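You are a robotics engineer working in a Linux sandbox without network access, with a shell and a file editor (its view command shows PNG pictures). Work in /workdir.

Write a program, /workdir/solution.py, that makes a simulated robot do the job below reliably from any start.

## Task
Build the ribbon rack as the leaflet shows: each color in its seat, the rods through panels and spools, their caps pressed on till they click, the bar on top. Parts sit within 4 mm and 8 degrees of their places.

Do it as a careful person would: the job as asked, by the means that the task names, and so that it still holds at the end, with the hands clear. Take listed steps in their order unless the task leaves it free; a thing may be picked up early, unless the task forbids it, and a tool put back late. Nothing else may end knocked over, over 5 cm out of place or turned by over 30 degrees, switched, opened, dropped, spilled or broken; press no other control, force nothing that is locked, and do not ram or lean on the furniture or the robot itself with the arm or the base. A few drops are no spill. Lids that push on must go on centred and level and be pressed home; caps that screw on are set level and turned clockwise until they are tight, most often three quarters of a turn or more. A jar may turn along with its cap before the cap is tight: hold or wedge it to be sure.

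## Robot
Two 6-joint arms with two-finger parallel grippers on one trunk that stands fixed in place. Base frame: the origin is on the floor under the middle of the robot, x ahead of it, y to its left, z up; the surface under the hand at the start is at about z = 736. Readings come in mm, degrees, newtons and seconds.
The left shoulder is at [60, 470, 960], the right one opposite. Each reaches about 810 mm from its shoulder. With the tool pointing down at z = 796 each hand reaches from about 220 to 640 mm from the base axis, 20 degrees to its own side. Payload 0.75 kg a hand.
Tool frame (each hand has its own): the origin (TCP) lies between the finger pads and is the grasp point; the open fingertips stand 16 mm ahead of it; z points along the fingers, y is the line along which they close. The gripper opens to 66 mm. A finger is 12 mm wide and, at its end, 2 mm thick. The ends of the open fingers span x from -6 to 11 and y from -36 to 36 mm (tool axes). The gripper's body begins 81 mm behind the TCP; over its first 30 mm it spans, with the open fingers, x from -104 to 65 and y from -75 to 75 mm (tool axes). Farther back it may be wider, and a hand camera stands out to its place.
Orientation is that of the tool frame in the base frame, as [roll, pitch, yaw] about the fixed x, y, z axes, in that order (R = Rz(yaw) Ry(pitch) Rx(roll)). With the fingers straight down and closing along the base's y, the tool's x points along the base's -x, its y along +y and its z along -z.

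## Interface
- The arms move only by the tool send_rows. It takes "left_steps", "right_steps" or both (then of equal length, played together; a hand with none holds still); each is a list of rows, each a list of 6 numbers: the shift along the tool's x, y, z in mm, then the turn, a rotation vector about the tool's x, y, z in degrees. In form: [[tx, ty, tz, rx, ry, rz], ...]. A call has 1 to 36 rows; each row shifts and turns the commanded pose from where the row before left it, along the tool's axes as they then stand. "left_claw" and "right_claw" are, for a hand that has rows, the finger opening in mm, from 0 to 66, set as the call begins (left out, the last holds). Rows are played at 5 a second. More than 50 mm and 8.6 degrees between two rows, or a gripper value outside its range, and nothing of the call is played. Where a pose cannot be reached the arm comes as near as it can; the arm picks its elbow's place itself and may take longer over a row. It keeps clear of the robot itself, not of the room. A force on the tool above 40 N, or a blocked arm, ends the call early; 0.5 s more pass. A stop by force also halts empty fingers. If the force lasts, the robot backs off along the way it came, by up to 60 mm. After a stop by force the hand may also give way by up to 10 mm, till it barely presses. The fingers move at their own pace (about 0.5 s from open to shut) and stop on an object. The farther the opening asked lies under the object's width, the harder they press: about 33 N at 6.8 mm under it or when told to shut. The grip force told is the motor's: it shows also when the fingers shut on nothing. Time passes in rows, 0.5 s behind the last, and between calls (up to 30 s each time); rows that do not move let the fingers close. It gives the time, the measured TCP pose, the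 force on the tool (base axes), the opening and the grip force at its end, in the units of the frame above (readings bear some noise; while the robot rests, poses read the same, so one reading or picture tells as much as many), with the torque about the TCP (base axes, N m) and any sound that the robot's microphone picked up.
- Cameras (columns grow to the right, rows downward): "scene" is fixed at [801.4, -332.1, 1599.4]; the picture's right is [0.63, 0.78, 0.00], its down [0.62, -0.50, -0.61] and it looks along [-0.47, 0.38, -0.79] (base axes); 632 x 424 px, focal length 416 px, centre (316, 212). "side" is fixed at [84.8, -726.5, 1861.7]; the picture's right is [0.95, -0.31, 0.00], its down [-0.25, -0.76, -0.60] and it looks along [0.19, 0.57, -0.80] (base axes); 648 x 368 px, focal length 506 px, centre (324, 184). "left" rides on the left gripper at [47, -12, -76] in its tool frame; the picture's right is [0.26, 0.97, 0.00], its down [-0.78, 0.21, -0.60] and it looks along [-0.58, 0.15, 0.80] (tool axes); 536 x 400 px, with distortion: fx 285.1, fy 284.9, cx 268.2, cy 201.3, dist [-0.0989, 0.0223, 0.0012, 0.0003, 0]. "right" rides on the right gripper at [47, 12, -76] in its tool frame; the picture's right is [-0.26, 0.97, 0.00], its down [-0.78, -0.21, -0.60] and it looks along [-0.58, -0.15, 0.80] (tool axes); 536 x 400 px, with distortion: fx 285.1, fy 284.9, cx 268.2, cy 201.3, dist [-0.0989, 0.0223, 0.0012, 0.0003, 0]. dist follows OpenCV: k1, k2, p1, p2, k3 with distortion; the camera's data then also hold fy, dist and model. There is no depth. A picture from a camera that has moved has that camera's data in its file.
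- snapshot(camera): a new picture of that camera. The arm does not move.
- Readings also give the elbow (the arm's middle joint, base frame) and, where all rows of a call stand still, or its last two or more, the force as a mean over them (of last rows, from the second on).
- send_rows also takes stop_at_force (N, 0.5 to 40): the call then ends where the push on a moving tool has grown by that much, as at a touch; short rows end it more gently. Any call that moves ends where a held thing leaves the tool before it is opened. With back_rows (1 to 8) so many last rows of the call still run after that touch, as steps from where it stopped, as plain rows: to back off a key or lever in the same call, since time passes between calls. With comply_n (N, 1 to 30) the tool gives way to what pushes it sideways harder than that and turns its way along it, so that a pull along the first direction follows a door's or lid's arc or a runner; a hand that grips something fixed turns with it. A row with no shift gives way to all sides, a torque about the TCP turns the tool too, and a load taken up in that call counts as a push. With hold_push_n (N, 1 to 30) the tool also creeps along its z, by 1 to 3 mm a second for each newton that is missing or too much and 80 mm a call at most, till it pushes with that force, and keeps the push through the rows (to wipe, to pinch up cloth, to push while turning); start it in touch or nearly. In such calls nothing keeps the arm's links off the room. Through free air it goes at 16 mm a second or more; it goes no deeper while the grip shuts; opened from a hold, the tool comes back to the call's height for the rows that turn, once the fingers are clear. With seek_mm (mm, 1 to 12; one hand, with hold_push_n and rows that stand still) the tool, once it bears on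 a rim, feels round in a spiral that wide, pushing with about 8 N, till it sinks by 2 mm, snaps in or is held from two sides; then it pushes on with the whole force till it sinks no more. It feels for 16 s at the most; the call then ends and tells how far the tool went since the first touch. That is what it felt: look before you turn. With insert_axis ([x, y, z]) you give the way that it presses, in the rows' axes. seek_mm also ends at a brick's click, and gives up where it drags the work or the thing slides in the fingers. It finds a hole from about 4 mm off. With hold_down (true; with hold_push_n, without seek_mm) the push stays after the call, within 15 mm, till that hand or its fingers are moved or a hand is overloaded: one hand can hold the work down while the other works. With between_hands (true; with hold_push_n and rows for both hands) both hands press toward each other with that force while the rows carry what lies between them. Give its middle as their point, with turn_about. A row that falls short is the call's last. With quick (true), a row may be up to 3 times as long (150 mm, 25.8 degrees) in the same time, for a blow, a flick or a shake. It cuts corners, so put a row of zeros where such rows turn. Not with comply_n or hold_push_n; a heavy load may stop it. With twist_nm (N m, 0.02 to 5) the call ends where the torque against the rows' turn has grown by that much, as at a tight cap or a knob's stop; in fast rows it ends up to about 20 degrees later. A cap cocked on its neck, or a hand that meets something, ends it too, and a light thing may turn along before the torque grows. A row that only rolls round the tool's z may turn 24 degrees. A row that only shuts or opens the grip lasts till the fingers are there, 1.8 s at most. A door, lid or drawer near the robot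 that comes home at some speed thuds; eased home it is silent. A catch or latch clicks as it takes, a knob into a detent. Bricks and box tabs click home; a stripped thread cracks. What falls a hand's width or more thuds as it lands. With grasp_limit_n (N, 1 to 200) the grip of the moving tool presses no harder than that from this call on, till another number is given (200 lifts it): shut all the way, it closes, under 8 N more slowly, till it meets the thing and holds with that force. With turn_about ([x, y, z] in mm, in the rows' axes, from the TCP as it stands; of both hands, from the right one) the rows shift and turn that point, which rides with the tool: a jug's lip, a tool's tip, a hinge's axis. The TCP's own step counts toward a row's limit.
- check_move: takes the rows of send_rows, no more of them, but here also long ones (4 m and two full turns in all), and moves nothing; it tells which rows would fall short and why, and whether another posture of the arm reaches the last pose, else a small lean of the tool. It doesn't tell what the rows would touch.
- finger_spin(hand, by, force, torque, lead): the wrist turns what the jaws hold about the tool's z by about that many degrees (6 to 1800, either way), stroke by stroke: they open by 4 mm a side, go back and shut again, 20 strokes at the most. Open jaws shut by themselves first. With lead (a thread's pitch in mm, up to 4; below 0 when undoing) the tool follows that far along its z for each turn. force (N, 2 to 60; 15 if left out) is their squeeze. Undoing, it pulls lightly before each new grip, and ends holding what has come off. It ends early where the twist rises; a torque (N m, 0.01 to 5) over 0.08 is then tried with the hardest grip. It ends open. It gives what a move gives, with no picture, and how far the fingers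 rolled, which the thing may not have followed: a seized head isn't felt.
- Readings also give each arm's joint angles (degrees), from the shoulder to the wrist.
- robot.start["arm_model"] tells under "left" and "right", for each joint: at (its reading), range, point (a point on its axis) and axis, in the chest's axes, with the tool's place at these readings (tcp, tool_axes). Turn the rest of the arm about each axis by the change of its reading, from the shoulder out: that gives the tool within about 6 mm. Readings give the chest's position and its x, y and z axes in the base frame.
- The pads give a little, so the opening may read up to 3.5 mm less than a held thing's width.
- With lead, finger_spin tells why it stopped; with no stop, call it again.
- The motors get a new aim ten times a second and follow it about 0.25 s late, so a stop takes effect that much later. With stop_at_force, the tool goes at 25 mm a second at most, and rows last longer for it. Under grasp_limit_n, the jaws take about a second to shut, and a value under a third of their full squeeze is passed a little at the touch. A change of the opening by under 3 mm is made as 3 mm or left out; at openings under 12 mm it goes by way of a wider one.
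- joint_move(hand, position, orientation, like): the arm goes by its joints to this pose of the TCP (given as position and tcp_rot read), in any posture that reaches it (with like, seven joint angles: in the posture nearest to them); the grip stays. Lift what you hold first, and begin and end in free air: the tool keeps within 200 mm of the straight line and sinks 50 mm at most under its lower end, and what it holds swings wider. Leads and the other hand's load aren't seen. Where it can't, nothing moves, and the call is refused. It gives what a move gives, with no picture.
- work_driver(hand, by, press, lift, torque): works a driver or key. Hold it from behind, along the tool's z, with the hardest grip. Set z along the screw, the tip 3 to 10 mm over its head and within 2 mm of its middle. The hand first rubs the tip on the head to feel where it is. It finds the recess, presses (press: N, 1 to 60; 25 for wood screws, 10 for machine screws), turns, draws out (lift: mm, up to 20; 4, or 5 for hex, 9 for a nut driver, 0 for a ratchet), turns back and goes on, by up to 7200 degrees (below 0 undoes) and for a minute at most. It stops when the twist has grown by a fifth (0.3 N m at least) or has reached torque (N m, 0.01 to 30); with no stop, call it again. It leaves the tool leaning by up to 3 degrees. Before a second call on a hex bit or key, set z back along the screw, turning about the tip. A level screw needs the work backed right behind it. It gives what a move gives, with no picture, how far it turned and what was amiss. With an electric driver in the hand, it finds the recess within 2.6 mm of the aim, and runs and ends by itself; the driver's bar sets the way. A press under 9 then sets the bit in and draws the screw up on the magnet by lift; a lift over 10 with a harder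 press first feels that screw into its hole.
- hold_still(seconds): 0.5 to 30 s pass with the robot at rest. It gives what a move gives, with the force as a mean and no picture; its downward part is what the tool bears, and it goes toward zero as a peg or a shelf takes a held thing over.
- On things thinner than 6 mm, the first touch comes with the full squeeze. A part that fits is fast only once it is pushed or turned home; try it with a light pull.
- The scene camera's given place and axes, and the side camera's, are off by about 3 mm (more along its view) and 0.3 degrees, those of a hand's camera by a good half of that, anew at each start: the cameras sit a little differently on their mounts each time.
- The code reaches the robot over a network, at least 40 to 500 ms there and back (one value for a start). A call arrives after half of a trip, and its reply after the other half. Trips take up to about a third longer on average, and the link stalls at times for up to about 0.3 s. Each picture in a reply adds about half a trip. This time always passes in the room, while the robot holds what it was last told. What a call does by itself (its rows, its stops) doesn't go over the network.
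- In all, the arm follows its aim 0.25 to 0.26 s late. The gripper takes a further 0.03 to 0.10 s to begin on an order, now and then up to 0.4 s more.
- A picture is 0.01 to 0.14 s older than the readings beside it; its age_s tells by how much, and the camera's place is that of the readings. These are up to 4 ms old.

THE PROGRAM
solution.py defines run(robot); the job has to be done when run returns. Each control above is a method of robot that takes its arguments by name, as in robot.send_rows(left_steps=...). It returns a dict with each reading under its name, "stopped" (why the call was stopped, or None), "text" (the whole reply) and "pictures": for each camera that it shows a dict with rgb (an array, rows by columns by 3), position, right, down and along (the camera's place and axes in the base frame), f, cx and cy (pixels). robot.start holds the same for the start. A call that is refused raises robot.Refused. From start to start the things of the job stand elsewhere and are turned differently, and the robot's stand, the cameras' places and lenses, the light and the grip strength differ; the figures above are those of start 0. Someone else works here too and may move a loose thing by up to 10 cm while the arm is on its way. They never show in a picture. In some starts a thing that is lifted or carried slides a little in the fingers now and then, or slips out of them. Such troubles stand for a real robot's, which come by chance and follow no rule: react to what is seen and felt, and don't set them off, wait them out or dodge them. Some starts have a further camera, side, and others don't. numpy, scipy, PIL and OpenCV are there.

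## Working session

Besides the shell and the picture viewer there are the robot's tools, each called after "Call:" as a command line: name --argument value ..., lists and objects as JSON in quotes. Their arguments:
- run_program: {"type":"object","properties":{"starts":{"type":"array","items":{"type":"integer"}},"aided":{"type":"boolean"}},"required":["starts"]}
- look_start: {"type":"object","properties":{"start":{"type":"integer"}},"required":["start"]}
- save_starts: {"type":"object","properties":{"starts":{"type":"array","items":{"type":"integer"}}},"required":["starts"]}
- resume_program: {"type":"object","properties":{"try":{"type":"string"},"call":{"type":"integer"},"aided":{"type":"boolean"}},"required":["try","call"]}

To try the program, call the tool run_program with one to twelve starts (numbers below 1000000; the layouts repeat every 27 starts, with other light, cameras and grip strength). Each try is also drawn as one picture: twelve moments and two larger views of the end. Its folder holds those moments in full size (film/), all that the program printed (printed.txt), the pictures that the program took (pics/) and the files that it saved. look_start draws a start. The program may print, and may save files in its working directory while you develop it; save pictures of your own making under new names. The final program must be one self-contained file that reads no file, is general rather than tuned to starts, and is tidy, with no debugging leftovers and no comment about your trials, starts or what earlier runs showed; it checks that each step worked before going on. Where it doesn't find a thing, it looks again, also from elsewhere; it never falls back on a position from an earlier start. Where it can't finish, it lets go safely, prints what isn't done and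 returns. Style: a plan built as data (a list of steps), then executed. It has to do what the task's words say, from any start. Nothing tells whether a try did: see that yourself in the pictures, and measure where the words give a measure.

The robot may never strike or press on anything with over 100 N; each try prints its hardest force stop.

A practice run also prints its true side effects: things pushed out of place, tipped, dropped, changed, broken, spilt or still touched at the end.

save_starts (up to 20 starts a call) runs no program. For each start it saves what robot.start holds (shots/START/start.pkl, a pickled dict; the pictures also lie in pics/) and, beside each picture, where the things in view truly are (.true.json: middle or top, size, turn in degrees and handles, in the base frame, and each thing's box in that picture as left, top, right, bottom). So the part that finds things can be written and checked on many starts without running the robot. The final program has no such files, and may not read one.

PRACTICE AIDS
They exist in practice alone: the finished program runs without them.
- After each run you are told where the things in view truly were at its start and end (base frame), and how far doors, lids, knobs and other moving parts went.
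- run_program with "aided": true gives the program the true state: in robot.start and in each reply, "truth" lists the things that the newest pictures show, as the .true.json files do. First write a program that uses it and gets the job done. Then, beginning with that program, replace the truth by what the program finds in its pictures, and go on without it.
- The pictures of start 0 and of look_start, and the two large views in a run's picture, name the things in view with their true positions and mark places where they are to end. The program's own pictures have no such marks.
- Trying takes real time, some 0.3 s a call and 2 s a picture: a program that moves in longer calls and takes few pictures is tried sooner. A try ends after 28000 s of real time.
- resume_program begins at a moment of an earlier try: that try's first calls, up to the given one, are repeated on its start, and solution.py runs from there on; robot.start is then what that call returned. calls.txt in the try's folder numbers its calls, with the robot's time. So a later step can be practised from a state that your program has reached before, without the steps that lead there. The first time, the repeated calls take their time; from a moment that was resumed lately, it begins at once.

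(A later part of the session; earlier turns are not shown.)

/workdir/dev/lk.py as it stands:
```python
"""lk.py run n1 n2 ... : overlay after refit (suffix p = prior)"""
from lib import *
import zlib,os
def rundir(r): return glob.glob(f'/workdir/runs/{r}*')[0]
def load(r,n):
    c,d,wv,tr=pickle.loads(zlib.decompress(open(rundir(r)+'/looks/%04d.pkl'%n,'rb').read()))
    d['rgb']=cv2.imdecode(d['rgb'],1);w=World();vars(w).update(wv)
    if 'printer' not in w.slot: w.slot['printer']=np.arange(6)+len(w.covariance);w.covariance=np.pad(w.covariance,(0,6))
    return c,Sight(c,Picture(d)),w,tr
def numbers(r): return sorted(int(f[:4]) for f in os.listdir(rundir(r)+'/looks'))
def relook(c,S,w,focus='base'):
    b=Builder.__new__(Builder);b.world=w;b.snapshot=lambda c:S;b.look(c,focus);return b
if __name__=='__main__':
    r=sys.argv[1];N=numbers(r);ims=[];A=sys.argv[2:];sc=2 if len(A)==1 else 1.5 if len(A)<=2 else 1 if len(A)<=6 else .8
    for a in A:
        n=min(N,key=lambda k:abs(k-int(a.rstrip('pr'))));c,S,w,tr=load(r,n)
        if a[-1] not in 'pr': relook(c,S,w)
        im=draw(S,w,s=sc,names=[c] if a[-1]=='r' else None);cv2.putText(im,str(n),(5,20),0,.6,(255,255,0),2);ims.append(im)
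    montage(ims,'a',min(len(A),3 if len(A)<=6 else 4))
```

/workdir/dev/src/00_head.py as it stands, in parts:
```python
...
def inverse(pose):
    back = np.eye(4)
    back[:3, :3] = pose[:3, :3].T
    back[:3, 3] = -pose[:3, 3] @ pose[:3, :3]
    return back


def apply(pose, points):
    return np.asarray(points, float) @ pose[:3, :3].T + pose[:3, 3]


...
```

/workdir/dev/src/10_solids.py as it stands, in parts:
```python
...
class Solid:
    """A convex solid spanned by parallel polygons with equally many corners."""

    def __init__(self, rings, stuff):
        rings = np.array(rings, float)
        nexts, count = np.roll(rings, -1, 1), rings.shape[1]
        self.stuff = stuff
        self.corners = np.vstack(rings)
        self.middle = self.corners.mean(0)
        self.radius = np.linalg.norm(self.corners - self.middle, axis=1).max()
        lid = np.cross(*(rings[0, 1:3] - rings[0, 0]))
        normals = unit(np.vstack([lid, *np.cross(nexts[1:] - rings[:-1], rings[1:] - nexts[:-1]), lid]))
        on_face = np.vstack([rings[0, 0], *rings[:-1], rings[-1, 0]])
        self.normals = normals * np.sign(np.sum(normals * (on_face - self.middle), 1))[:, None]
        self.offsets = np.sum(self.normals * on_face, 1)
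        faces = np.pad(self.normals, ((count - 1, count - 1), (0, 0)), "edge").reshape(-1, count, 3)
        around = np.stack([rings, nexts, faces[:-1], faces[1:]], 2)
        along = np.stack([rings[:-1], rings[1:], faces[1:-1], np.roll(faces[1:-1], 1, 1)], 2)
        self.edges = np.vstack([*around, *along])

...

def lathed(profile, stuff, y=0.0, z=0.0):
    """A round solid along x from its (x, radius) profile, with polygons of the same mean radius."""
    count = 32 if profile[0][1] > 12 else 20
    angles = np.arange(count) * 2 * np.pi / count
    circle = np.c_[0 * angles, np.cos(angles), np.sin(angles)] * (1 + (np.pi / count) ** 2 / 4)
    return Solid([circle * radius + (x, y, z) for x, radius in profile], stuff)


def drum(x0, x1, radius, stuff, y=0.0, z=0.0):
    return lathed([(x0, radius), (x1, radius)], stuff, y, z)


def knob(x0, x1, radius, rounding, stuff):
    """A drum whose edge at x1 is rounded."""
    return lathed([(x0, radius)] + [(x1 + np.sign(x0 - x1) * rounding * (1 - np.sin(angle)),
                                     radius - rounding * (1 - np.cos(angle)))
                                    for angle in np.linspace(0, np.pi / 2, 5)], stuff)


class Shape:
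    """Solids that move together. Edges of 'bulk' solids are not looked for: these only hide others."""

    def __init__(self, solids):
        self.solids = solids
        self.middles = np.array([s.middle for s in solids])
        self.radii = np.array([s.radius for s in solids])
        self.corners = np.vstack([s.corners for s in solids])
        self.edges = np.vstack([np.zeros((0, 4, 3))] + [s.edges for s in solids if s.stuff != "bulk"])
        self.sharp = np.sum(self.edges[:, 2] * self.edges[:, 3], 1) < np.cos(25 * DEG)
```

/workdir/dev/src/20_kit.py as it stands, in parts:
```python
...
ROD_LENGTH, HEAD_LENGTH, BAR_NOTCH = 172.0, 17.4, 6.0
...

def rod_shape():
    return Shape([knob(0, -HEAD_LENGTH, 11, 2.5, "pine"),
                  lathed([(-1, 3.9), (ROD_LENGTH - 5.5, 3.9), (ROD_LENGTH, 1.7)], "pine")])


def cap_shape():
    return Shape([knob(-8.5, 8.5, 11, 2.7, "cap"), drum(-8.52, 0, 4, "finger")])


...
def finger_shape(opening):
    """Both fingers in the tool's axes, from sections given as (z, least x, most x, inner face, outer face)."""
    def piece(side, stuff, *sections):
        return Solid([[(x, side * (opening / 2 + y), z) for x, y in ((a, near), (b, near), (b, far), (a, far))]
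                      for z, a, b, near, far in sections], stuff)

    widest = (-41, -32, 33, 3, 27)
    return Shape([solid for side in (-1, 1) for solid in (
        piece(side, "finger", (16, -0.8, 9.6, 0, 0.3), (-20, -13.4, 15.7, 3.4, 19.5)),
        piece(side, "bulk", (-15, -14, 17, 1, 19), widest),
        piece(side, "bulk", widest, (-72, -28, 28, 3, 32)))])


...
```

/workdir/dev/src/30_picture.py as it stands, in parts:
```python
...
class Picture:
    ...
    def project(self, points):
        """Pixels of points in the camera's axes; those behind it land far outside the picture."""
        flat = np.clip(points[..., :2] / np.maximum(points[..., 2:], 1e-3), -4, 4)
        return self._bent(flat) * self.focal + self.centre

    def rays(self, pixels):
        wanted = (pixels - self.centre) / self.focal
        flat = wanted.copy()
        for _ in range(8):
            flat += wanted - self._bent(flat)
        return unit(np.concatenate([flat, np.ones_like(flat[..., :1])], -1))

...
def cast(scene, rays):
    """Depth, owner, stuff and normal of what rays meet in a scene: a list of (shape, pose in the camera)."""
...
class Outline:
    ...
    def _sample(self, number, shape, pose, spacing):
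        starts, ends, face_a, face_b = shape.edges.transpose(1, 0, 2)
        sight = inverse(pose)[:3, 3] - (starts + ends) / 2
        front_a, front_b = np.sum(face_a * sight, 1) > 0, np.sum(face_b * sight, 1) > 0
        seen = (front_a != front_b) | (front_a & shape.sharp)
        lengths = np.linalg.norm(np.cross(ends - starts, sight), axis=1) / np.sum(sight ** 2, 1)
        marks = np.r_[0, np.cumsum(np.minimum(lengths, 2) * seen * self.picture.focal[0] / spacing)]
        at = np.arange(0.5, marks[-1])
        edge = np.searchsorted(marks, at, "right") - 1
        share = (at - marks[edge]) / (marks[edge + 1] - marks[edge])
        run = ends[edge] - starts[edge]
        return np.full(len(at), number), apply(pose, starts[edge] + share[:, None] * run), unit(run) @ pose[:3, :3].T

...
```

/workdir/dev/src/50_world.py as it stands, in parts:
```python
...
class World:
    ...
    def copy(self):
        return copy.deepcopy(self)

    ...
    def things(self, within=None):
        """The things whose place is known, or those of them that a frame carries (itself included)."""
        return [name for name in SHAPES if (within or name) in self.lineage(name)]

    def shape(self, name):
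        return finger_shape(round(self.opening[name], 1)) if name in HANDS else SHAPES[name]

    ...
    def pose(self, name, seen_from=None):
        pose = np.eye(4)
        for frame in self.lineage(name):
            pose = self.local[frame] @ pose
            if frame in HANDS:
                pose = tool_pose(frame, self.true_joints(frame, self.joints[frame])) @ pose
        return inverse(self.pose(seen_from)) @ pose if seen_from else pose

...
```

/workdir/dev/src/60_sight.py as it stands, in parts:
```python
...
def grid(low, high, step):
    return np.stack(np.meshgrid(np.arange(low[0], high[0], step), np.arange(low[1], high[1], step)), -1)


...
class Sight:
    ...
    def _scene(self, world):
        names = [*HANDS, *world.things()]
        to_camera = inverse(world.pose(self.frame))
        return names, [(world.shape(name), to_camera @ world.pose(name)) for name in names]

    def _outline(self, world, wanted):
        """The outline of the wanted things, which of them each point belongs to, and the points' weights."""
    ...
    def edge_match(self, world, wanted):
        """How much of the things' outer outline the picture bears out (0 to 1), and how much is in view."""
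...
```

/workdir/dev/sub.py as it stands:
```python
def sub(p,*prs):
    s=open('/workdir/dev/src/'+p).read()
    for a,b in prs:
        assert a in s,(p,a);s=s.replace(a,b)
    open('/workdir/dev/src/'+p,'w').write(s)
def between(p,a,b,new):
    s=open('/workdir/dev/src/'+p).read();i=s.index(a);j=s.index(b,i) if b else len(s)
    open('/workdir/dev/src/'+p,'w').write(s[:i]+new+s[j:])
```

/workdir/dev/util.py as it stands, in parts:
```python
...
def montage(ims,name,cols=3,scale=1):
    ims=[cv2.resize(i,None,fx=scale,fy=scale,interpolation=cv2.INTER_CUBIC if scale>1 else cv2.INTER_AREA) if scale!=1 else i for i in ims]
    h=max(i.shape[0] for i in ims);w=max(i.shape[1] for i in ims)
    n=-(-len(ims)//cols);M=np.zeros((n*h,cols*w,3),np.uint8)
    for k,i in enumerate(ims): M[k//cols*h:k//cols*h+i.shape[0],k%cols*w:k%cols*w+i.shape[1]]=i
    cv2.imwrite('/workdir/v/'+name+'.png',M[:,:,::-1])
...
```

View /workdir/v/a.png

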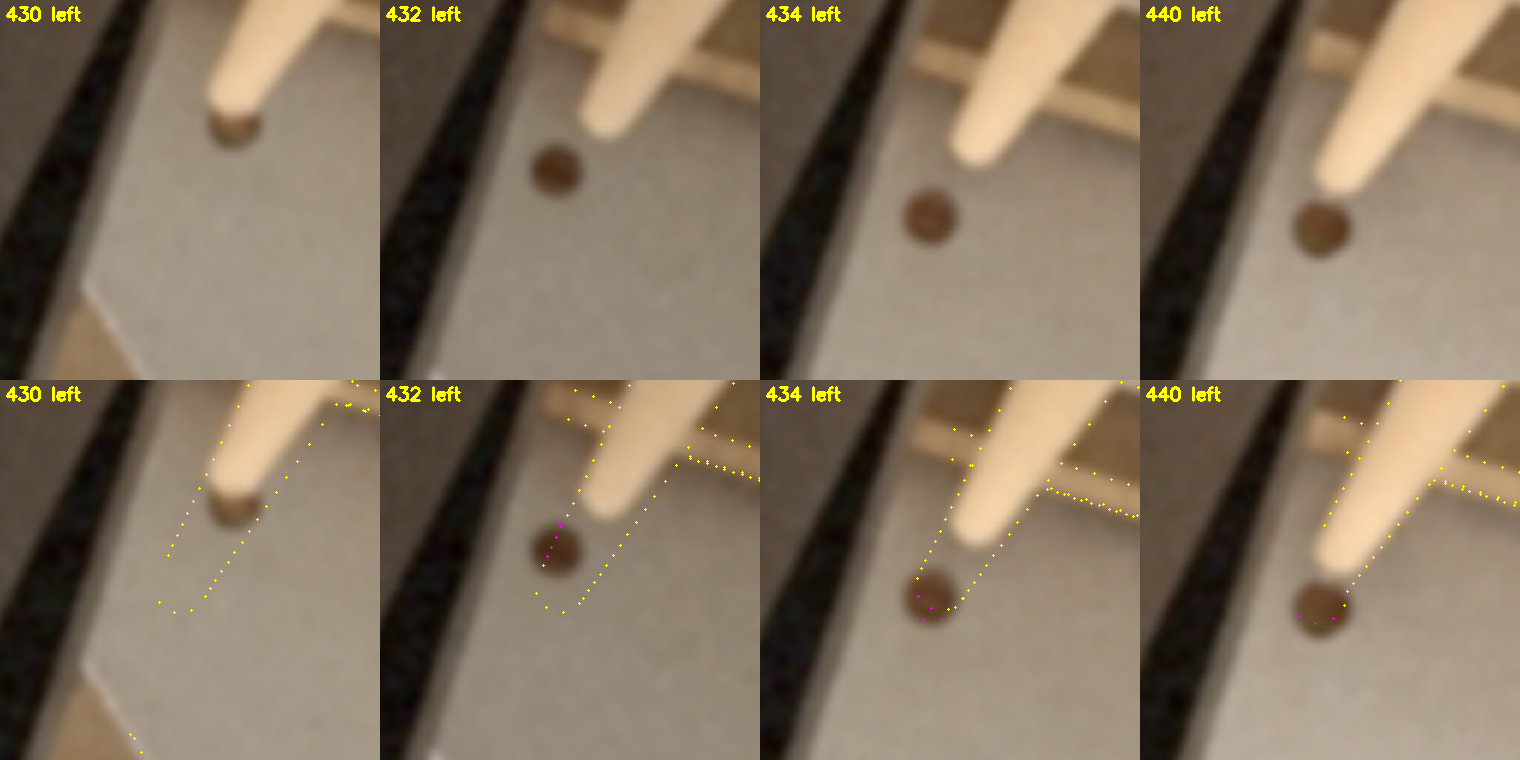

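```bash
cd /workdir/runs; grep -E "^\[4(1[6-9]|2[0-9]|30)\]" 021_start2/log.txt | cut -c1-190; sed -n 425,431p 021_start2/calls.txt | cut -c1-200; sed -n 136,180p ../dev/src/30_picture.py
```

```text
[416]   mv l [475.7  73.9 800.4] dq [ 0.73  1.1  -2.06 -0.41  0.29  1.46] short [ 0.05  0.15 -0.22  0.19 -0.    0.16] F [-6.4, 5.3, 0.9] w 20.40
[417]    pursue second rod [0.59] 0.66 [-0.05  0.    0.02 -0.    0.2  -0.13]
[417]    pursue base [0.73] 0.35 [ 0.36 -0.05 -0.   -0.05 -0.05 -0.02]
[417]  stage -0.50 [-1.12 -0.28  0.03] [ 0.18  0.38 -0.29]
[419]   mv l [477.1 106.2 849.6] dq [-3.39 -7.82  4.25 -1.79  4.62  0.13] short [-0.15 -0.02 -0.05  0.22 -0.08  0.23] F [7.4, -3.8, -4.0] w 31.50
[421]    pursue base [0.61] 0.93 [-1.52 -0.23  0.15  0.12  0.13  0.42]
[421]    pursue second rod [0.32 0.78] 0.53 [-2.78  1.31 -2.7  -0.02 -6.02 -1.2 ]
[421] seated second rod [-2.78  1.02 -2.82] 6.13 (0.86 0.53) (0.73 1.00)
[421] choice 1.66 left base [-80.5 -36.   41.4] lean 34.00
[422]   mv l [480.4 114.6 841. ] dq [ -2.72   0.27   4.87  11.44  -2.64 -12.64] short [ 0.17  0.01  0.26  0.24 -0.26 -0.24] F [0.8, -1.0, 2.0] w 66.00
[423]    pursue base [0.66] 0.95 [-0.04 -0.08 -0.31  0.01  0.12 -0.08]
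[423]    pursue second rod [0.82] 0.58 [ 0.29  0.01 -0.04  0.   -0.31  0.07]
[424]   mv l [476.4  86.6 808.4] dq [ 2.92  5.41 -2.69  3.21 -3.65 -1.46] short [ 0.    0.12 -0.27 -0.3   0.06  0.24] F [-6.0, 3.9, 2.0] w 39.90
[425]    pursue base [0.82] 0.69 [ 0.87  0.09 -0.17  0.   -0.03 -0.2 ]
[426]   mv l [476.   74.6 796. ] dq [ 1.02  2.88 -2.83  0.02 -0.1   0.18] short [-0.07  0.14 -0.2  -0.39  0.14  0.18] F [-6.6, 4.1, 3.8] w 39.90
[426]   align [1.19 0.65 0.05] [-1.19 -0.65 -0.05]
[427] grasp second rod 20.10 32.70
[429]   mv l [462.2 271.5 795.5] dq [-22.78 -11.76  24.67   1.49   6.62 -26.23] short [-0.27 -0.02  0.13  0.4  -0.11 -0.53] F [5.9, -2.0, -5.8] w 20.10
[430]    pursue second rod [0.55] 0.92 [ 0.63  0.41 -0.13  0.    1.63 -0.81]
[430]    pursue base [0.82] 0.66 [-0.57 -0.6  -1.17 -0.04  0.15  0.05]
[430] in hand [ 0.61  0.41 -0.11  0.    1.63 -0.8 ]
425 705.4 s snapshot
426 707.2 s send_rows
427 708.8 s send_rows
428 716.6 s send_rows
429 717.4 s send_rows
430 717.4 s snapshot
431 719.5 s send_rows
        offsets = steps[3:-3] + np.clip(0.5 * (before - after) / np.minimum(before - 2 * peak + after, -1e-6), -1, 1)
        best = np.argsort(-worth, 1)[:, :2 + reach // 6]
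        return np.take_along_axis(offsets, best, 1), np.take_along_axis(worth, best, 1)


def settle(slopes, offsets, worth, weight, start, blur, final=0.7):
    """The step, in units of its own prior spread, that best lays the outline points on found edges.

    Returns it with the information that the edges gave and how well each point is matched.
    """
    step, eye = start.copy(), np.eye(len(start))
    for sigma in np.r_[np.geomspace(max(blur, final), final, 7), final, final]:
        misses = offsets - (slopes @ step)[:, None]
        votes = worth * np.exp(-0.5 * (misses / sigma) ** 2)
        matched = votes.sum(1)
        aim = np.sum(votes * offsets, 1) / np.maximum(matched, 1e-9)
        pull = slopes * (weight * matched / (matched + 0.25) / sigma ** 2)[:, None]
        information = pull.T @ slopes
        step = np.linalg.solve(information + eye, pull.T @ aim)
    return step, information, np.minimum(matched, 1)


def best_step(slopes, offsets, worth, weight, random):
    """Like settle, but first tries many steps that the prior allows, so as not to slip by an edge."""
    values, vectors = np.linalg.eigh(slopes.T @ (slopes * weight[:, None]) / weight.sum())
    spreads, modes = np.sqrt(np.abs(values[-8:])), vectors[:, -8:]
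    some = random.choice(len(slopes), 250, p=weight / weight.sum())
    moves = (slopes[some] @ modes).astype(np.float32)
    near_offsets, near_worth = offsets[some].astype(np.float32), worth[some].astype(np.float32)
    blur = max(1.2, 0.3 * spreads[-1])
    tries = (1.2 * random.standard_normal((900, len(spreads)))).astype(np.float32)
    while True:
        misses = near_offsets - (tries @ moves.T)[:, :, None]
        fit = (near_worth * np.maximum(0, 1 - (misses / (2 * blur)) ** 2)).max(2).mean(1)
        tries = tries[np.argsort(0.5 * np.sum(tries ** 2, 1) - 2 * weight.sum() * fit)[:30]]
        if blur <= 1.2:
            break
        scatter = np.minimum(0.6, 0.7 * blur / np.maximum(spreads, 1e-6))
        tries = np.vstack([tries] + [tries + scatter * random.standard_normal(tries.shape) for _ in range(14)])
        tries, blur = tries.astype(np.float32), max(1.2, 0.7 * blur)
    results = [settle(slopes, offsets, worth, weight, modes @ start, 2.0) for start in (tries[0], tries[3], 0 * tries[0])]
    return max(results, key=lambda result: 2 * weight @ result[2] - 0.5 * result[0] @ result[0])
```

```bash
cd /workdir/dev; export OMP_NUM_THREADS=1 OPENBLAS_NUM_THREADS=1; cat > /tmp/e.py <<'E'
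from sub import *
sub('10_solids.py',('''    """A convex solid spanned by parallel polygons with equally many corners."""

    def __init__(self, rings, stuff):''','''    """A convex solid spanned by parallel polygons. Its edges count stress times when a picture is matched."""

    def __init__(self, rings, stuff, stress=1):'''),("self.stuff = stuff\n","self.stuff, self.stress = stuff, stress\n"),
("def lathed(profile, stuff, y=0.0, z=0.0):","def lathed(profile, stuff, y=0.0, z=0.0, stress=1):"),("for x, radius in profile], stuff)","for x, radius in profile], stuff, stress)"),
('''        self.edges = np.vstack([np.zeros((0, 4, 3))] + [s.edges for s in solids if s.stuff != "bulk"])
''','''        self.edges = np.vstack([s.edges for s in solids])
        self.stress = np.concatenate([[s.stress * (s.stuff != "bulk")] * len(s.edges) for s in solids])
'''))
sub('30_picture.py',("np.minimum(lengths, 2) * seen *","np.minimum(lengths, 2) * seen * shape.stress *"))
between('20_kit.py','def rod_shape','def cap_shape','''def rod_shape():
    return Shape([knob(0, -HEAD_LENGTH, 11, 2.5, "pine"), drum(-1, ROD_LENGTH - 8, 3.9, "pine"),
                  lathed([(ROD_LENGTH - 12, 3.9), (ROD_LENGTH - 5.5, 3.9), (ROD_LENGTH, 1.7)], "pine", stress=8)])


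''')
E
PYTHONPATH=. python /tmp/e.py; cat > t_rod.py <<'E'
from lk import *
import lib;lib.note=lambda *a:None
ims=[]
for r in sys.argv[1:]:
    L=open(rundir(r)+'/log.txt').read()
    for m in re.finditer(r'\[(\d+)\] grasp (\w+ rod)(?=.*STEP 14)',L,re.S):
        g,name=int(m[1]),m[2];N=[n for n in numbers(r) if n>g][:3];w0=None
        for n in N:
            c,S,w,tr=load(r,n);old=w.local[name].copy()
            if w0: w.local[name]=w0.local[name]
            b=relook(c,S,w);w0=w
        c2,S2,w2,_=load(r,[k for k in numbers(r) if k>n][0])
        print(r,name,n,'tip new-old',apply(inverse(w2.local[name])@w.local[name],[ROD_LENGTH,0,0])-(ROD_LENGTH,0,0),S.edge_match(w,[name]))
        m=S.picture.project(apply(w.pose(name,S.frame),[(160,0,0)]))[0];k=6;M=np.array([[k,0,110-k*m[0]],[0,k,110-k*m[1]]]);im=cv2.warpAffine((255*(S.picture.rgb/255.)**.8).astype(np.uint8),M,(220,220),flags=cv2.INTER_CUBIC)
        o,_,_=S._outline(w,w.things())
        for p in o.pixels@M[:,:2].T+M[:,2]: cv2.circle(im,tuple(int(x) for x in p.round()),0,(0,0,255),-1)
        ims.append(im)
montage(ims,'a',7)
E
python t_rod.py 021_start{0,2,5,6,7,11}
```

```text
021_start0 first rod 328 tip new-old [-1.98 -0.08  0.95] (np.float64(0.7005725774685427), 0.9735849056603774)
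021_start0 second rod 404 tip new-old [-2.17 -0.16  1.17] (np.float64(0.8242949815435971), 0.9770992366412213)
021_start2 first rod 344 tip new-old [-1.83 -0.27  0.84] (np.float64(0.685507384442822), 0.96484375)
021_start2 first rod 374 tip new-old [  2.41 -13.13   5.96] (np.float64(0.21204751989482507), 0.6431535269709544)
021_start2 second rod 404 tip new-old [-2.23 -0.23  1.04] (np.float64(0.8281903928374228), 0.97265625)
021_start2 second rod 434 tip new-old [-1.63 -1.04  2.99] (np.float64(0.7154928588800533), 0.9525691699604744)
021_start2 second rod 480 tip new-old [-2.34 -0.22  1.06] (np.float64(0.8268744824652097), 0.97265625)
021_start5 first rod 339 tip new-old [-2.21 -0.11  0.93] (np.float64(0.8338003500983887), 0.9773584905660377)
021_start5 second rod 368 tip new-old [-2.19 -0.21  1.04] (np.float64(0.8277043950200097), 0.9695817490494296)
021_start6 first rod 320 tip new-old [-2.13 -0.25  1.07] (np.float64(0.7241438450834383), 0.9765625)
021_start6 second rod 350 tip new-old [-2.08 -0.2   1.08] (np.float64(0.7951975282057576), 0.98046875)
021_start7 first rod 365 tip new-old [-2.6   1.04 -2.74] (np.float64(0.7362743355620026), 0.5795454545454546)
021_start7 second rod 395 tip new-old [-2.15 -0.79  1.71] (np.float64(0.8365188968118562), 0.6221374045801527)
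021_start11 first rod 386 tip new-old [-1.92 -0.3   1.  ] (np.float64(0.6872527353606784), 0.9578544061302682)
021_start11 second rod 417 tip new-old [-2.2  -0.18  1.09] (np.float64(0.8384377954431653), 0.9609375)
```

View /workdir/v/a.png

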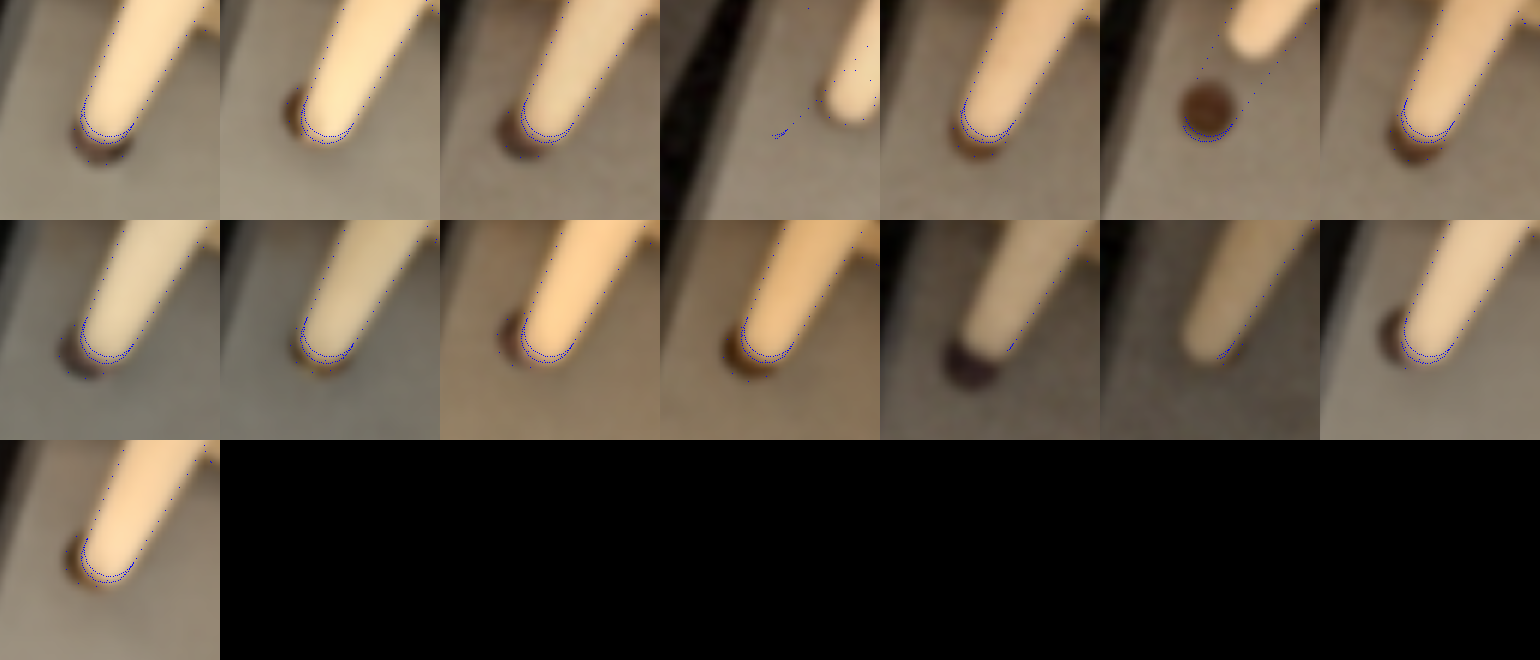

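```bash
cd /workdir/dev; export OMP_NUM_THREADS=1 OPENBLAS_NUM_THREADS=1; cat > /tmp/e.py <<'E'
from sub import *
sub('10_solids.py',('''parallel polygons. Its edges count stress times when a picture is matched."""

    def __init__(self, rings, stuff, stress=1):''','''parallel polygons with equally many corners."""

    def __init__(self, rings, stuff):'''),("self.stuff, self.stress = stuff, stress\n","self.stuff = stuff\n"),
("def lathed(profile, stuff, y=0.0, z=0.0, stress=1):","def lathed(profile, stuff, y=0.0, z=0.0):"),("for x, radius in profile], stuff, stress)","for x, radius in profile], stuff)"),
('[s.stress * (s.stuff != "bulk")]','[float(s.stuff != "bulk")]'),
('''"""Solids that move together. Edges of 'bulk' solids are not looked for: these only hide others."""''','''"""Solids that move together. Stress tells how much each edge counts; 'bulk' solids only hide others."""'''))
between('20_kit.py','def rod_shape','def cap_shape','''def rod_shape():
    shape = Shape([knob(0, -HEAD_LENGTH, 11, 2.5, "pine"),
                   lathed([(-1, 3.9), (ROD_LENGTH - 5.5, 3.9), (ROD_LENGTH, 1.7)], "pine")])
    shape.stress[shape.edges[:, 0, 0] > ROD_LENGTH - 6] = 8  # seen from the head, only the tip shows the tilt
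    return shape


''')
E
PYTHONPATH=. python /tmp/e.py; python t_rod.py 021_start{0,5,6,7,11} | cut -c1-100; grep -h -A1 "STEP 1[23]" ../runs/021_start7/log.txt | grep choice;  python lk.py 021_start7 365 395 >/dev/null
```

```text
021_start0 first rod 328 tip new-old [-2.    0.04  0.4 ] (np.float64(0.6325491113438212), 0.96132596
021_start0 second rod 404 tip new-old [-2.22 -0.05  0.53] (np.float64(0.8019296517270048), 0.9664804
021_start5 first rod 339 tip new-old [-2.24 -0.01  0.42] (np.float64(0.7985842498882132), 0.96685082
021_start5 second rod 368 tip new-old [-2.23 -0.1   0.5 ] (np.float64(0.7985633375422656), 0.9555555
021_start6 first rod 320 tip new-old [-2.17 -0.12  0.5 ] (np.float64(0.6725331634819952), 0.95977011
021_start6 second rod 350 tip new-old [-2.11 -0.07  0.5 ] (np.float64(0.7386446547331217), 0.9712643
021_start7 first rod 365 tip new-old [-2.54  0.87 -2.18] (np.float64(0.7437444526640059), 0.68508287
021_start7 second rod 395 tip new-old [-2.15 -0.63  1.48] (np.float64(0.8176339726398989), 0.7206703
021_start11 first rod 386 tip new-old [-1.99 -0.09  0.43] (np.float64(0.6340862241206222), 0.9325842
021_start11 second rod 417 tip new-old [-2.23 -0.06  0.52] (np.float64(0.8166377908693091), 0.936781
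[352] choice 1.70 left base [-80.5  36.   41.4] lean 34.00
[382] choice 1.65 left base [-80.5 -36.   41.4] lean 34.00
```

View /workdir/v/a.png

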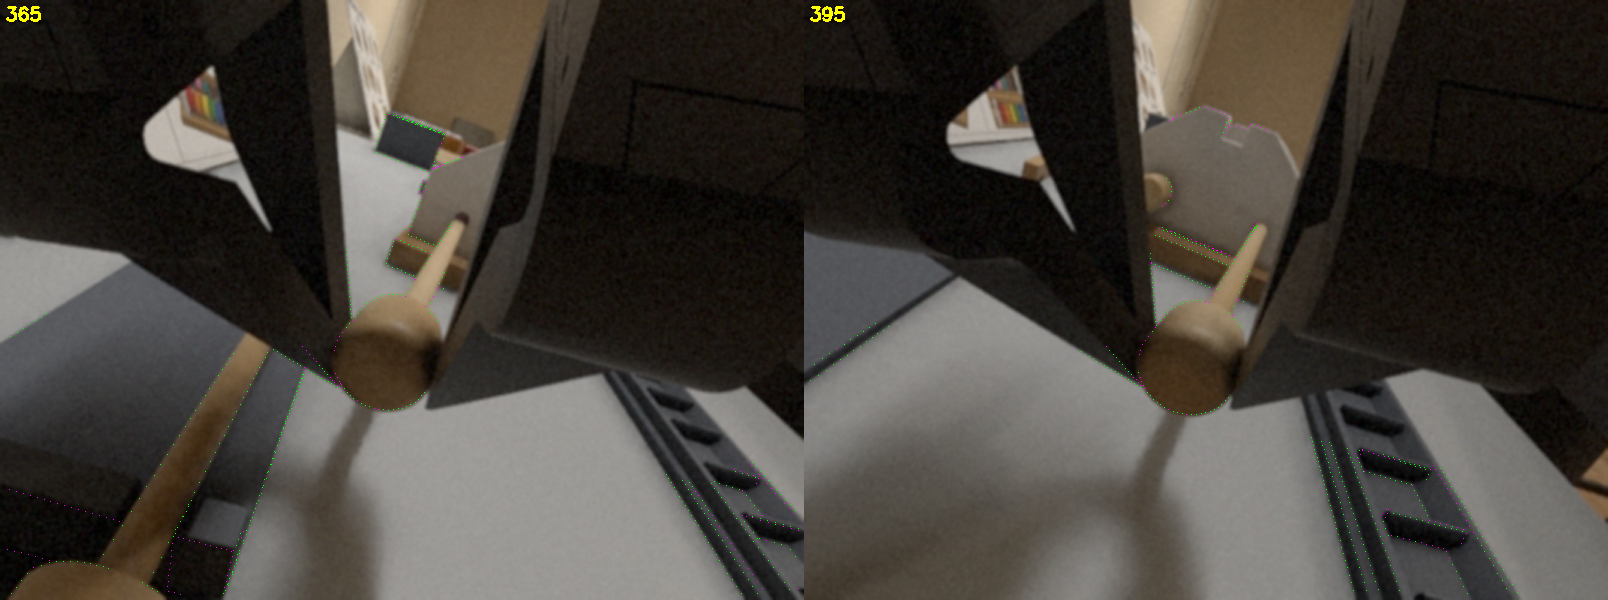

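```bash
cd /workdir/dev; export OMP_NUM_THREADS=1 OPENBLAS_NUM_THREADS=1; cat > /tmp/e.py <<'E'
from sub import *
sub('20_kit.py',("widest = (-41, -32, 33, 3, 27)","widest = (-41, -32, 33, 5, 27)"),("(-15, -14, 17, 1, 19)","(-15, -14, 17, 2.7, 19)"),("(-72, -28, 28, 3, 32)","(-72, -28, 28, 7, 32)"))
E
PYTHONPATH=. python /tmp/e.py; cat > t_mask.py <<'E'
from lk import *
ims=[]
for r,n in (('021_start7',365),('021_start0',328),('021_start7',432),('021_start5',250),('021_start5',474),('021_start6',40)):
    n=min(numbers(r),key=lambda k:abs(k-n));c,S,w,tr=load(r,n);px=grid((0,0),S.picture.size,1);names,sc=S._scene(w)
    own=cast([sc[names.index(c)]],S.picture.rays(px.reshape(-1,2)))[1].reshape(px.shape[:2])>=0
    im=(255*(S.picture.rgb/255.)**.6).astype(np.uint8);e=own&~(cv2.erode(own.astype(np.uint8),np.ones((3,3)))>0);im[e]=(255,0,0);ims.append(im[::-1,::-1].copy())
montage(ims,'a',3)
E
python t_mask.py
```

```text
(no output)
```

View /workdir/v/a.png

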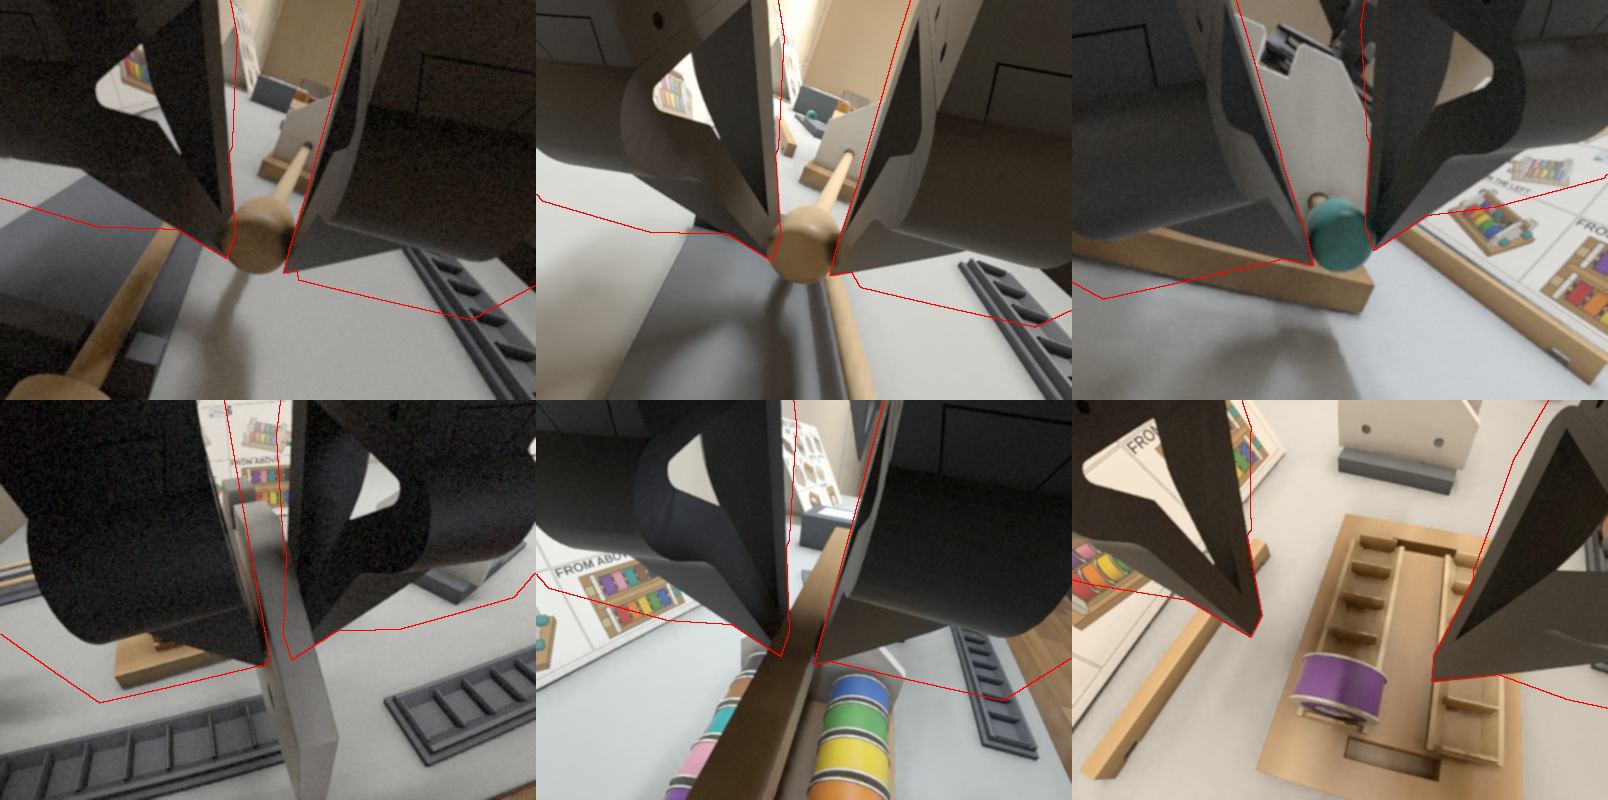

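```bash
cd /workdir/runs; for s in 2 5 6 7 11; do echo == $s; awk '/STEP 12/{p=1} /STEP 14/{p=0} p' 021_start$s/log.txt | grep -E "stage|seated" | sed -E 's/^\[[0-9]+\] +//; s/stage //; s/ +/ /g' | awk '{printf "%s | ", $0} /seated/{print ""}' | sed -E 's/([0-9]\.[0-9])[0-9]/\1/g' | cut -c1-420; done; f(){ grep -vE " SQ " 021_start$1/log.txt | awk -F'[][]' -v a=$2 -v b=$3 '$2>=a && $2<=b' | sed -E 's/dq \[[^]]*\] //; s/ +/ /g' | cut -c1-150; }; f 7 284 306 | grep -v "pursue base"
```

```text
== 2
155 [-154.6 1.4 0.7] [ 0.1 0.0 -0.1] | 110 [-110.2 0.9 0.0] [ 0.0 -0. -0.1] | 65 [-66.0 1.2 0.7] [0.2 0.0 0.0] | 28 [-29.2 1.2 0.9] [-0.1 -0. -0.3] | 8 [-9.1 -0.5 0.4] [0.1 0.1 0.1] | -0.5 [-1.0 -0.6 1.1 ] [0.2 0.9 0.8] | seated first rod [ 0.7 -1.0 -2.0] 6.6 (0.8 0.4) (0.6 1.0) | 
155 [-155.1 -0.6 0.0] [-0.1 0.1 0.1] | 110 [-109.9 0.0 -0.7] [-0.0 0.4 -0. ] | 65 [-64.5 -2.6 -0.2] [-0.1 0.1 0.8] | 28 [-28.5 0.4 -1.0] [-0.0 -0.2 -0.7] | 8 [-8.4 -0.6 -1.0] [0.1 0.2 0.0] | -0.5 [-0.4 -0.6 -0.7] [-0.0 0.6 0.2] | seated first rod [-1.2 -0.2 -0.0] 0.0 (0.8 0.6) (0.7 1.0) | 
155 [-154.6 -0.1 0.5 ] [ 0.1 -0.1 0.3 ] | 110 [-109.4 -1.0 0.3] [ 0.2 -0.0 0.1] | 65 [-64.8 -1.7 -0.3 ] [-0.1 0.3 0.4 ] | 28 [-28.3 -0.0 0.2] [ 0.0 0.0 -0.1 ] | 8 [-8.6 -0.7 0.3] [ 0.0 0.1 -0.1 ] | -0.5 [-1.1 -0.2 0.0] [ 0.1 0.3 -0.2] | seated second rod [-2.7 1.0 -2.8] 6.1 (0.8 0.5) (0.7 1.0) | 
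155 [-163.7 3.4 -1.8] [ 0.1 0.1 -0.2] | 155 [-162.9 0.7 -2.0] [ 0.2 0.1 -0.2] | 155 [-162.8 0.9 -0.5] [ 0.1 -0.2 -0.1] | 155 [-161.6 0.0 -1.7] [0.0 0.0 0.4] | 155 [-158.2 0.5 0.5] [ 0.2 -0.3 -0.0] | 110 [-110.5 -1.7 0.9] [-0.0 -0.2 0.6] | 65 [-67.1 -2.9 0.9] [ 0.0 -0.1 0.7] | 28 [-28.2 -0.2 0.2] [ 0.1 -0.6 -0.1 ] | 8 [-14.5 0.3 -1.5] [0.0 0.1 0.1] | 8 [-9.5 0.5 0.3] [ 0.1 0.1 -0.3 ] | -0.5 [-0.1 0.5 -0.1] [ 0.0 -0.3 
155 [-154.4 0.2 0.1] [0.1 0.0 0.3] | 110 [-110.0 1.4 0.2] [0.3 0.2 0.1] | 65 [-66.1 -1.3 -0.3] [0.0 0.1 0.3] | 28 [-28.5 0.6 0.2] [ 0.2 -0.0 -0.0] | 8 [-8.2 -0.2 -0.4] [0.2 0.2 0.1] | -0.5 [ 0.1 -0.3 0.0] [-0.0 0.4 0.0] | seated second rod [-2.1 -0.0 -0.0] 0.0 (0.7 0.5) (0.7 1.0) | 
== 5
155 [-154.0 1.1 -0.3] [ 0.0 -0.0 -0.3] | 110 [-110.1 0.3 -0.4 ] [-0.0 0.2 -0.0] | 65 [-66.2 -0.2 0.2] [0.0 0.4 0.4] | 28 [-28.3 0.8 -0.8] [-0.4 0.2 0.2] | 8 [-8.1 0.3 -0.5] [-0.2 0.6 0.0] | -0.5 [-0.0 1.0 -0.7] [ 0.0 0.8 -0.2 ] | seated first rod [-2.0 0.0 -0.0] 0.0 (0.8 0.5) (0.7 1.0) | 
155 [-155.1 -0.1 -0.2] [-0.3 -0.0 0.3] | 110 [-119.3 -3.8 -0.2] [-0.2 0.1 0.7] | 110 [-110.0 0.4 -0.7] [ 0.2 0.4 -0.6] | 65 [-65.5 -0.8 -0.6] [ 0.0 0.4 -0.1] | 28 [-19.2 1.6 -0.0] [-0.1 0.4 -1.6] | 8 [-8.8 -1.7 -0.6] [-0.0 0.7 1.1] | -0.5 [-1.3 0.0 -0.5 ] [-0.1 0.4 0.2] | seated second rod [ 0.2 -0.1 0.0] 0.0 (0.5 0.6) (0.7 1.0) | 
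== 6
155 [-153.0 0.1 0.0] [-0.1 0.2 -0.3] | 110 [-110.2 -0.3 -0.5] [-0.1 0.2 -0.0] | 65 [-66.3 -2.8 -0.2] [-0.1 0.3 0.8] | 28 [-28.8 0.8 -0.5] [-0.0 0.2 -0.5 ] | 8 [-9.9 0.3 -0.5] [-0.2 0.6 -0.3 ] | -0.5 [-0.7 -0.2 -0.9] [-0.2 0.6 0.1] | seated first rod [-1.3 -0.8 -1.1] 3.2 (0.8 0.6) (0.8 1.0) | 
155 [-154.6 0.6 0.1] [-0.3 -0.0 -0.2] | 110 [-118.5 -0.5 -0.2] [0.1 0.2 0.4] | 110 [-109.7 -0.1 -0.2] [ 0.0 -0.0 0.1] | 65 [-57.5 -1.5 -0.2 ] [-0.1 0.4 0.6 ] | 28 [-29.2 0.5 -0.0] [ 0.0 0.1 -0.9] | 8 [-8.7 -0.1 -0.5] [0.2 0.5 0.3] | -0.5 [ 0.1 -0.2 0.1] [-0.1 0.5 0.5] | seated second rod [-2.5 -0.0 -0.0] 0.0 (0.8 0.5) (0.7 1.0) | 
== 7
155 [-152.0 0.2 -0.1] [-0.0 0.0 0.1] | 110 [-109.8 0.7 -0.1] [-0.0 0.3 -0.0] | 65 [-65.3 0.2 -0.3] [0.2 0.2 0.1] | 28 [-28.5 0.1 0.0] [-0.2 0.4 -0.3] | 8 [-8. 0.2 -1.0] [ 0.1 0.4 -0.0] | -0.5 [ 0.2 -0.4 -0.3] [-0.0 0.8 -0.0] | seated first rod [-1.9 -0.2 -0.0] 0.0 (0.6 0.5) (0.6 1.0) | 
155 [-154.8 -0.4 0.5] [ 0.1 0.2 -0.1] | 110 [-110.6 1.5 1.0] [ 0.2 0.5 -0.1] | 65 [-67.4 -0.5 -1.1] [-0.3 0.5 -0.1] | 28 [-27.8 0.3 -0.1 ] [0.0 0.1 0.3] | 8 [-9.1 -0.3 -0.8] [0.0 0.6 0.7 ] | -0.5 [ 0.5 -0.2 -1.0] [-0.1 0.5 -0.1] | seated second rod [-1.3 -0.1 -0.0] 0.0 (0.8 0.5) (0.6 1.0) | 
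== 11
155 [-154.4 1.2 0.2] [ 0.1 0.4 -0.5] | 110 [-108.3 -0.0 -1.2] [-0.0 0.5 -0.2] | 65 [-64.8 1.0 -1.2] [0.1 0.4 0.4] | 28 [-31.1 -0.9 -0.3] [-0. 0.4 -0.2] | 8 [-9.3 0.9 -1.4] [-0.0 0.7 0.0] | -0.5 [-1.1 0.0 -1.3] [-0.0 0.9 -0.1] | seated first rod [-1.1 -0.1 -0.0] 0.0 (0.5 0.5) (0.9 1.0) | 
155 [-154.1 0.7 -0.0] [-0.1 0.0 0.0] | 110 [-119.5 -2.2 -0.5 ] [-0.0 0.2 0.1] | 110 [-109.4 -0.5 0.3] [-0.0 0.2 -0.1] | 65 [-63.0 0.6 -0.0] [-0.1 0.4 -0.5] | 28 [-20.4 0.3 0.9] [-0.1 0.3 0.7] | 8 [-7.8 -0.0 0.2 ] [-0.1 0.6 0.2] | -0.5 [ 1.4 -0.0 -0.0] [0.2 0.6 0.1] | seated second rod [-0.5 0.0 -0.0] 0.0 (0.7 0.5) (0.8 1.0) | 
[284] mv l [435.1 289.1 877.5] short [ 0.62 -0.12 0.02 0.06 -0.01 0.48] F [1.0, -0.4, 3.2] w 9.00
[284] watch [-15 45 160] 0.39
[285] mv r [390.4 140.7 873.7] short [-0.02 0.2 -0.65 -0.38 0.36 0.28] F [-6.4, -9.6, 1.5] w 65.90
[286] pursue first panel [0.66] 0.80 [-0.27 0.18 0.97 0.37 0.11 0.03]
[287] pursue first panel [0.88] 0.45 [ 0.09 0.11 -0.1 -0.04 0.03 -0.01]
[288] mv l [432.4 283.2 843.8] short [-0.15 0.09 -0.07 -0.16 0.06 0.25] F [1.5, 1.1, 2.5] w 9.00
[289] pursue first panel [0.71] 0.51 [ 0.13 0.26 0.1 0.04 0.01 -0.03]
[290] pursue first panel [0.76] 0.45 [-0.09 0.05 -0.06 -0. 0.03 0.03]
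[291] mv l [432. 283. 837.2] short [-0.19 0.03 -0.21 -0.13 0.33 -0.22] F [0.8, -0.3, 2.2] w 9.00
[291] align [1.68 1. 0.73] [ 1.64 -1. -0.7 ]
[292] mv l [430.7 285.8 835.7] short [-0. -0.11 -0.33 0.06 -0.07 -0.22] F [-1.6, 1.7, 1.8] w 9.00
[292] align [1.9 2.66 2.29] [-1.82 -2.66 -2.11]
[293] mv l [433.5 284.3 839. ] short [-0.05 0.1 0.09 0.14 -0.06 -0.12] F [1.6, -0.2, 3.1] w 9.00
[293] align [0.21 0.72 1.17] [0.21 0.72 1.1 ]
[294] mv l [434. 284. 833.3] short [-0.02 0.35 0.31 0.06 -0.47 -0.13] F [2.7, 0.1, 7.7] w 9.00
[295] pursue first panel [0.6] 0.41 [-0.02 0.01 0.27 0.01 0.03 -0.09]
[296] pursue first panel [0.77] 0.42 [-0. 0.03 -0.05 -0.05 0.06 0. ]
[296] stage 9 [ 0.79 1.05 13.18] [ 0.06 -0.02 -0.03]
[296] CAUGHT first panel 13.18
[297] mv l [433. 284.6 844.3] short [-0.03 0.35 0.04 0.01 -0.3 -0.2 ] F [1.0, -0.3, -5.3] w 9.00
[298] mv l [433.4 284.1 842.9] short [-0.07 -0.19 0.2 -0.01 -0.1 -0. ] F [1.2, 0.5, 1.6] w 9.00
[299] pursue first panel [0.66] 0.51 [ 0.06 0.06 0.24 0.04 0.03 -0.05]
[300] pursue first panel [0.78] 0.45 [-0.12 0.03 -0.04 0.01 0.05 0.07]
[301] mv l [432.7 284. 838.4] short [-0.09 0.16 -0.13 -0.09 0.21 0.1 ] F [0.2, 0.4, 1.8] w 9.00
[301] align [1.21 0.12 0.65] [ 1.15 -0.12 0.57]
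[302] mv l [432.6 285. 837.7] short [ 0. 0.1 -0.19 -0.05 0.2 0.2 ] F [1.5, -0.5, 2.0] w 9.00
[302] align [0.1 0.26 0.14] [ 0.03 -0.26 -0.11]
[303] mv l [432.9 284.7 829.2] short [-0.01 0.1 -0.17 -0.05 0.27 0.19] F [1.5, 1.1, 2.9] w 9.00
[304] pursue first panel [0.59] 0.41 [ 0.02 -0.04 -0.12 0.06 0.04 0.03]
[305] pursue first panel [0.77] 0.42 [ 0.6 0.01 -0.07 -0.06 -0.46 -0.23]
[305] stage 9 [ 0.99 -0.08 8.82] [ 0.11 -0.59 -0.34]
[306] mv l [433.1 285.1 820.4] short [ 0.11 0.24 -0.3 -0.27 0.47 0.03] F [0.5, 1.4, 3.4] w 9.00
```

```bash
cd /workdir/dev; export OMP_NUM_THREADS=1 OPENBLAS_NUM_THREADS=1; grep -E "^\[(355|358)\].*pursue base" ../runs/021_start6/log.txt;  grep -E "^\[(422|425)\].*pursue base" ../runs/021_start11/log.txt; python lk.py 021_start5 373p 373
```

```text
[355]    pursue base [0.36 0.45] 0.58 [ 7.61 -0.59  0.44 -0.   -0.05 -0.35]
[358]    pursue base [0.53] 0.56 [-0.68 -0.2  -0.05 -0.02  0.   -0.13]
[422]    pursue base [0.38 0.53] 0.56 [ 9.44  2.65  0.61  0.02 -0.08  0.27]
[425]    pursue base [0.55] 0.54 [-0.18  0.09 -0.17  0.    0.02  0.09]
   pursue second rod [0.66] 0.6703910614525139 [-0.77 -0.02 -0.21 -0.   -0.41 -0.1 ]
   pursue base [0.4  0.52] 0.6847099417726978 [ 9.15  0.91  0.35 -0.01 -0.07 -0.94]
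```

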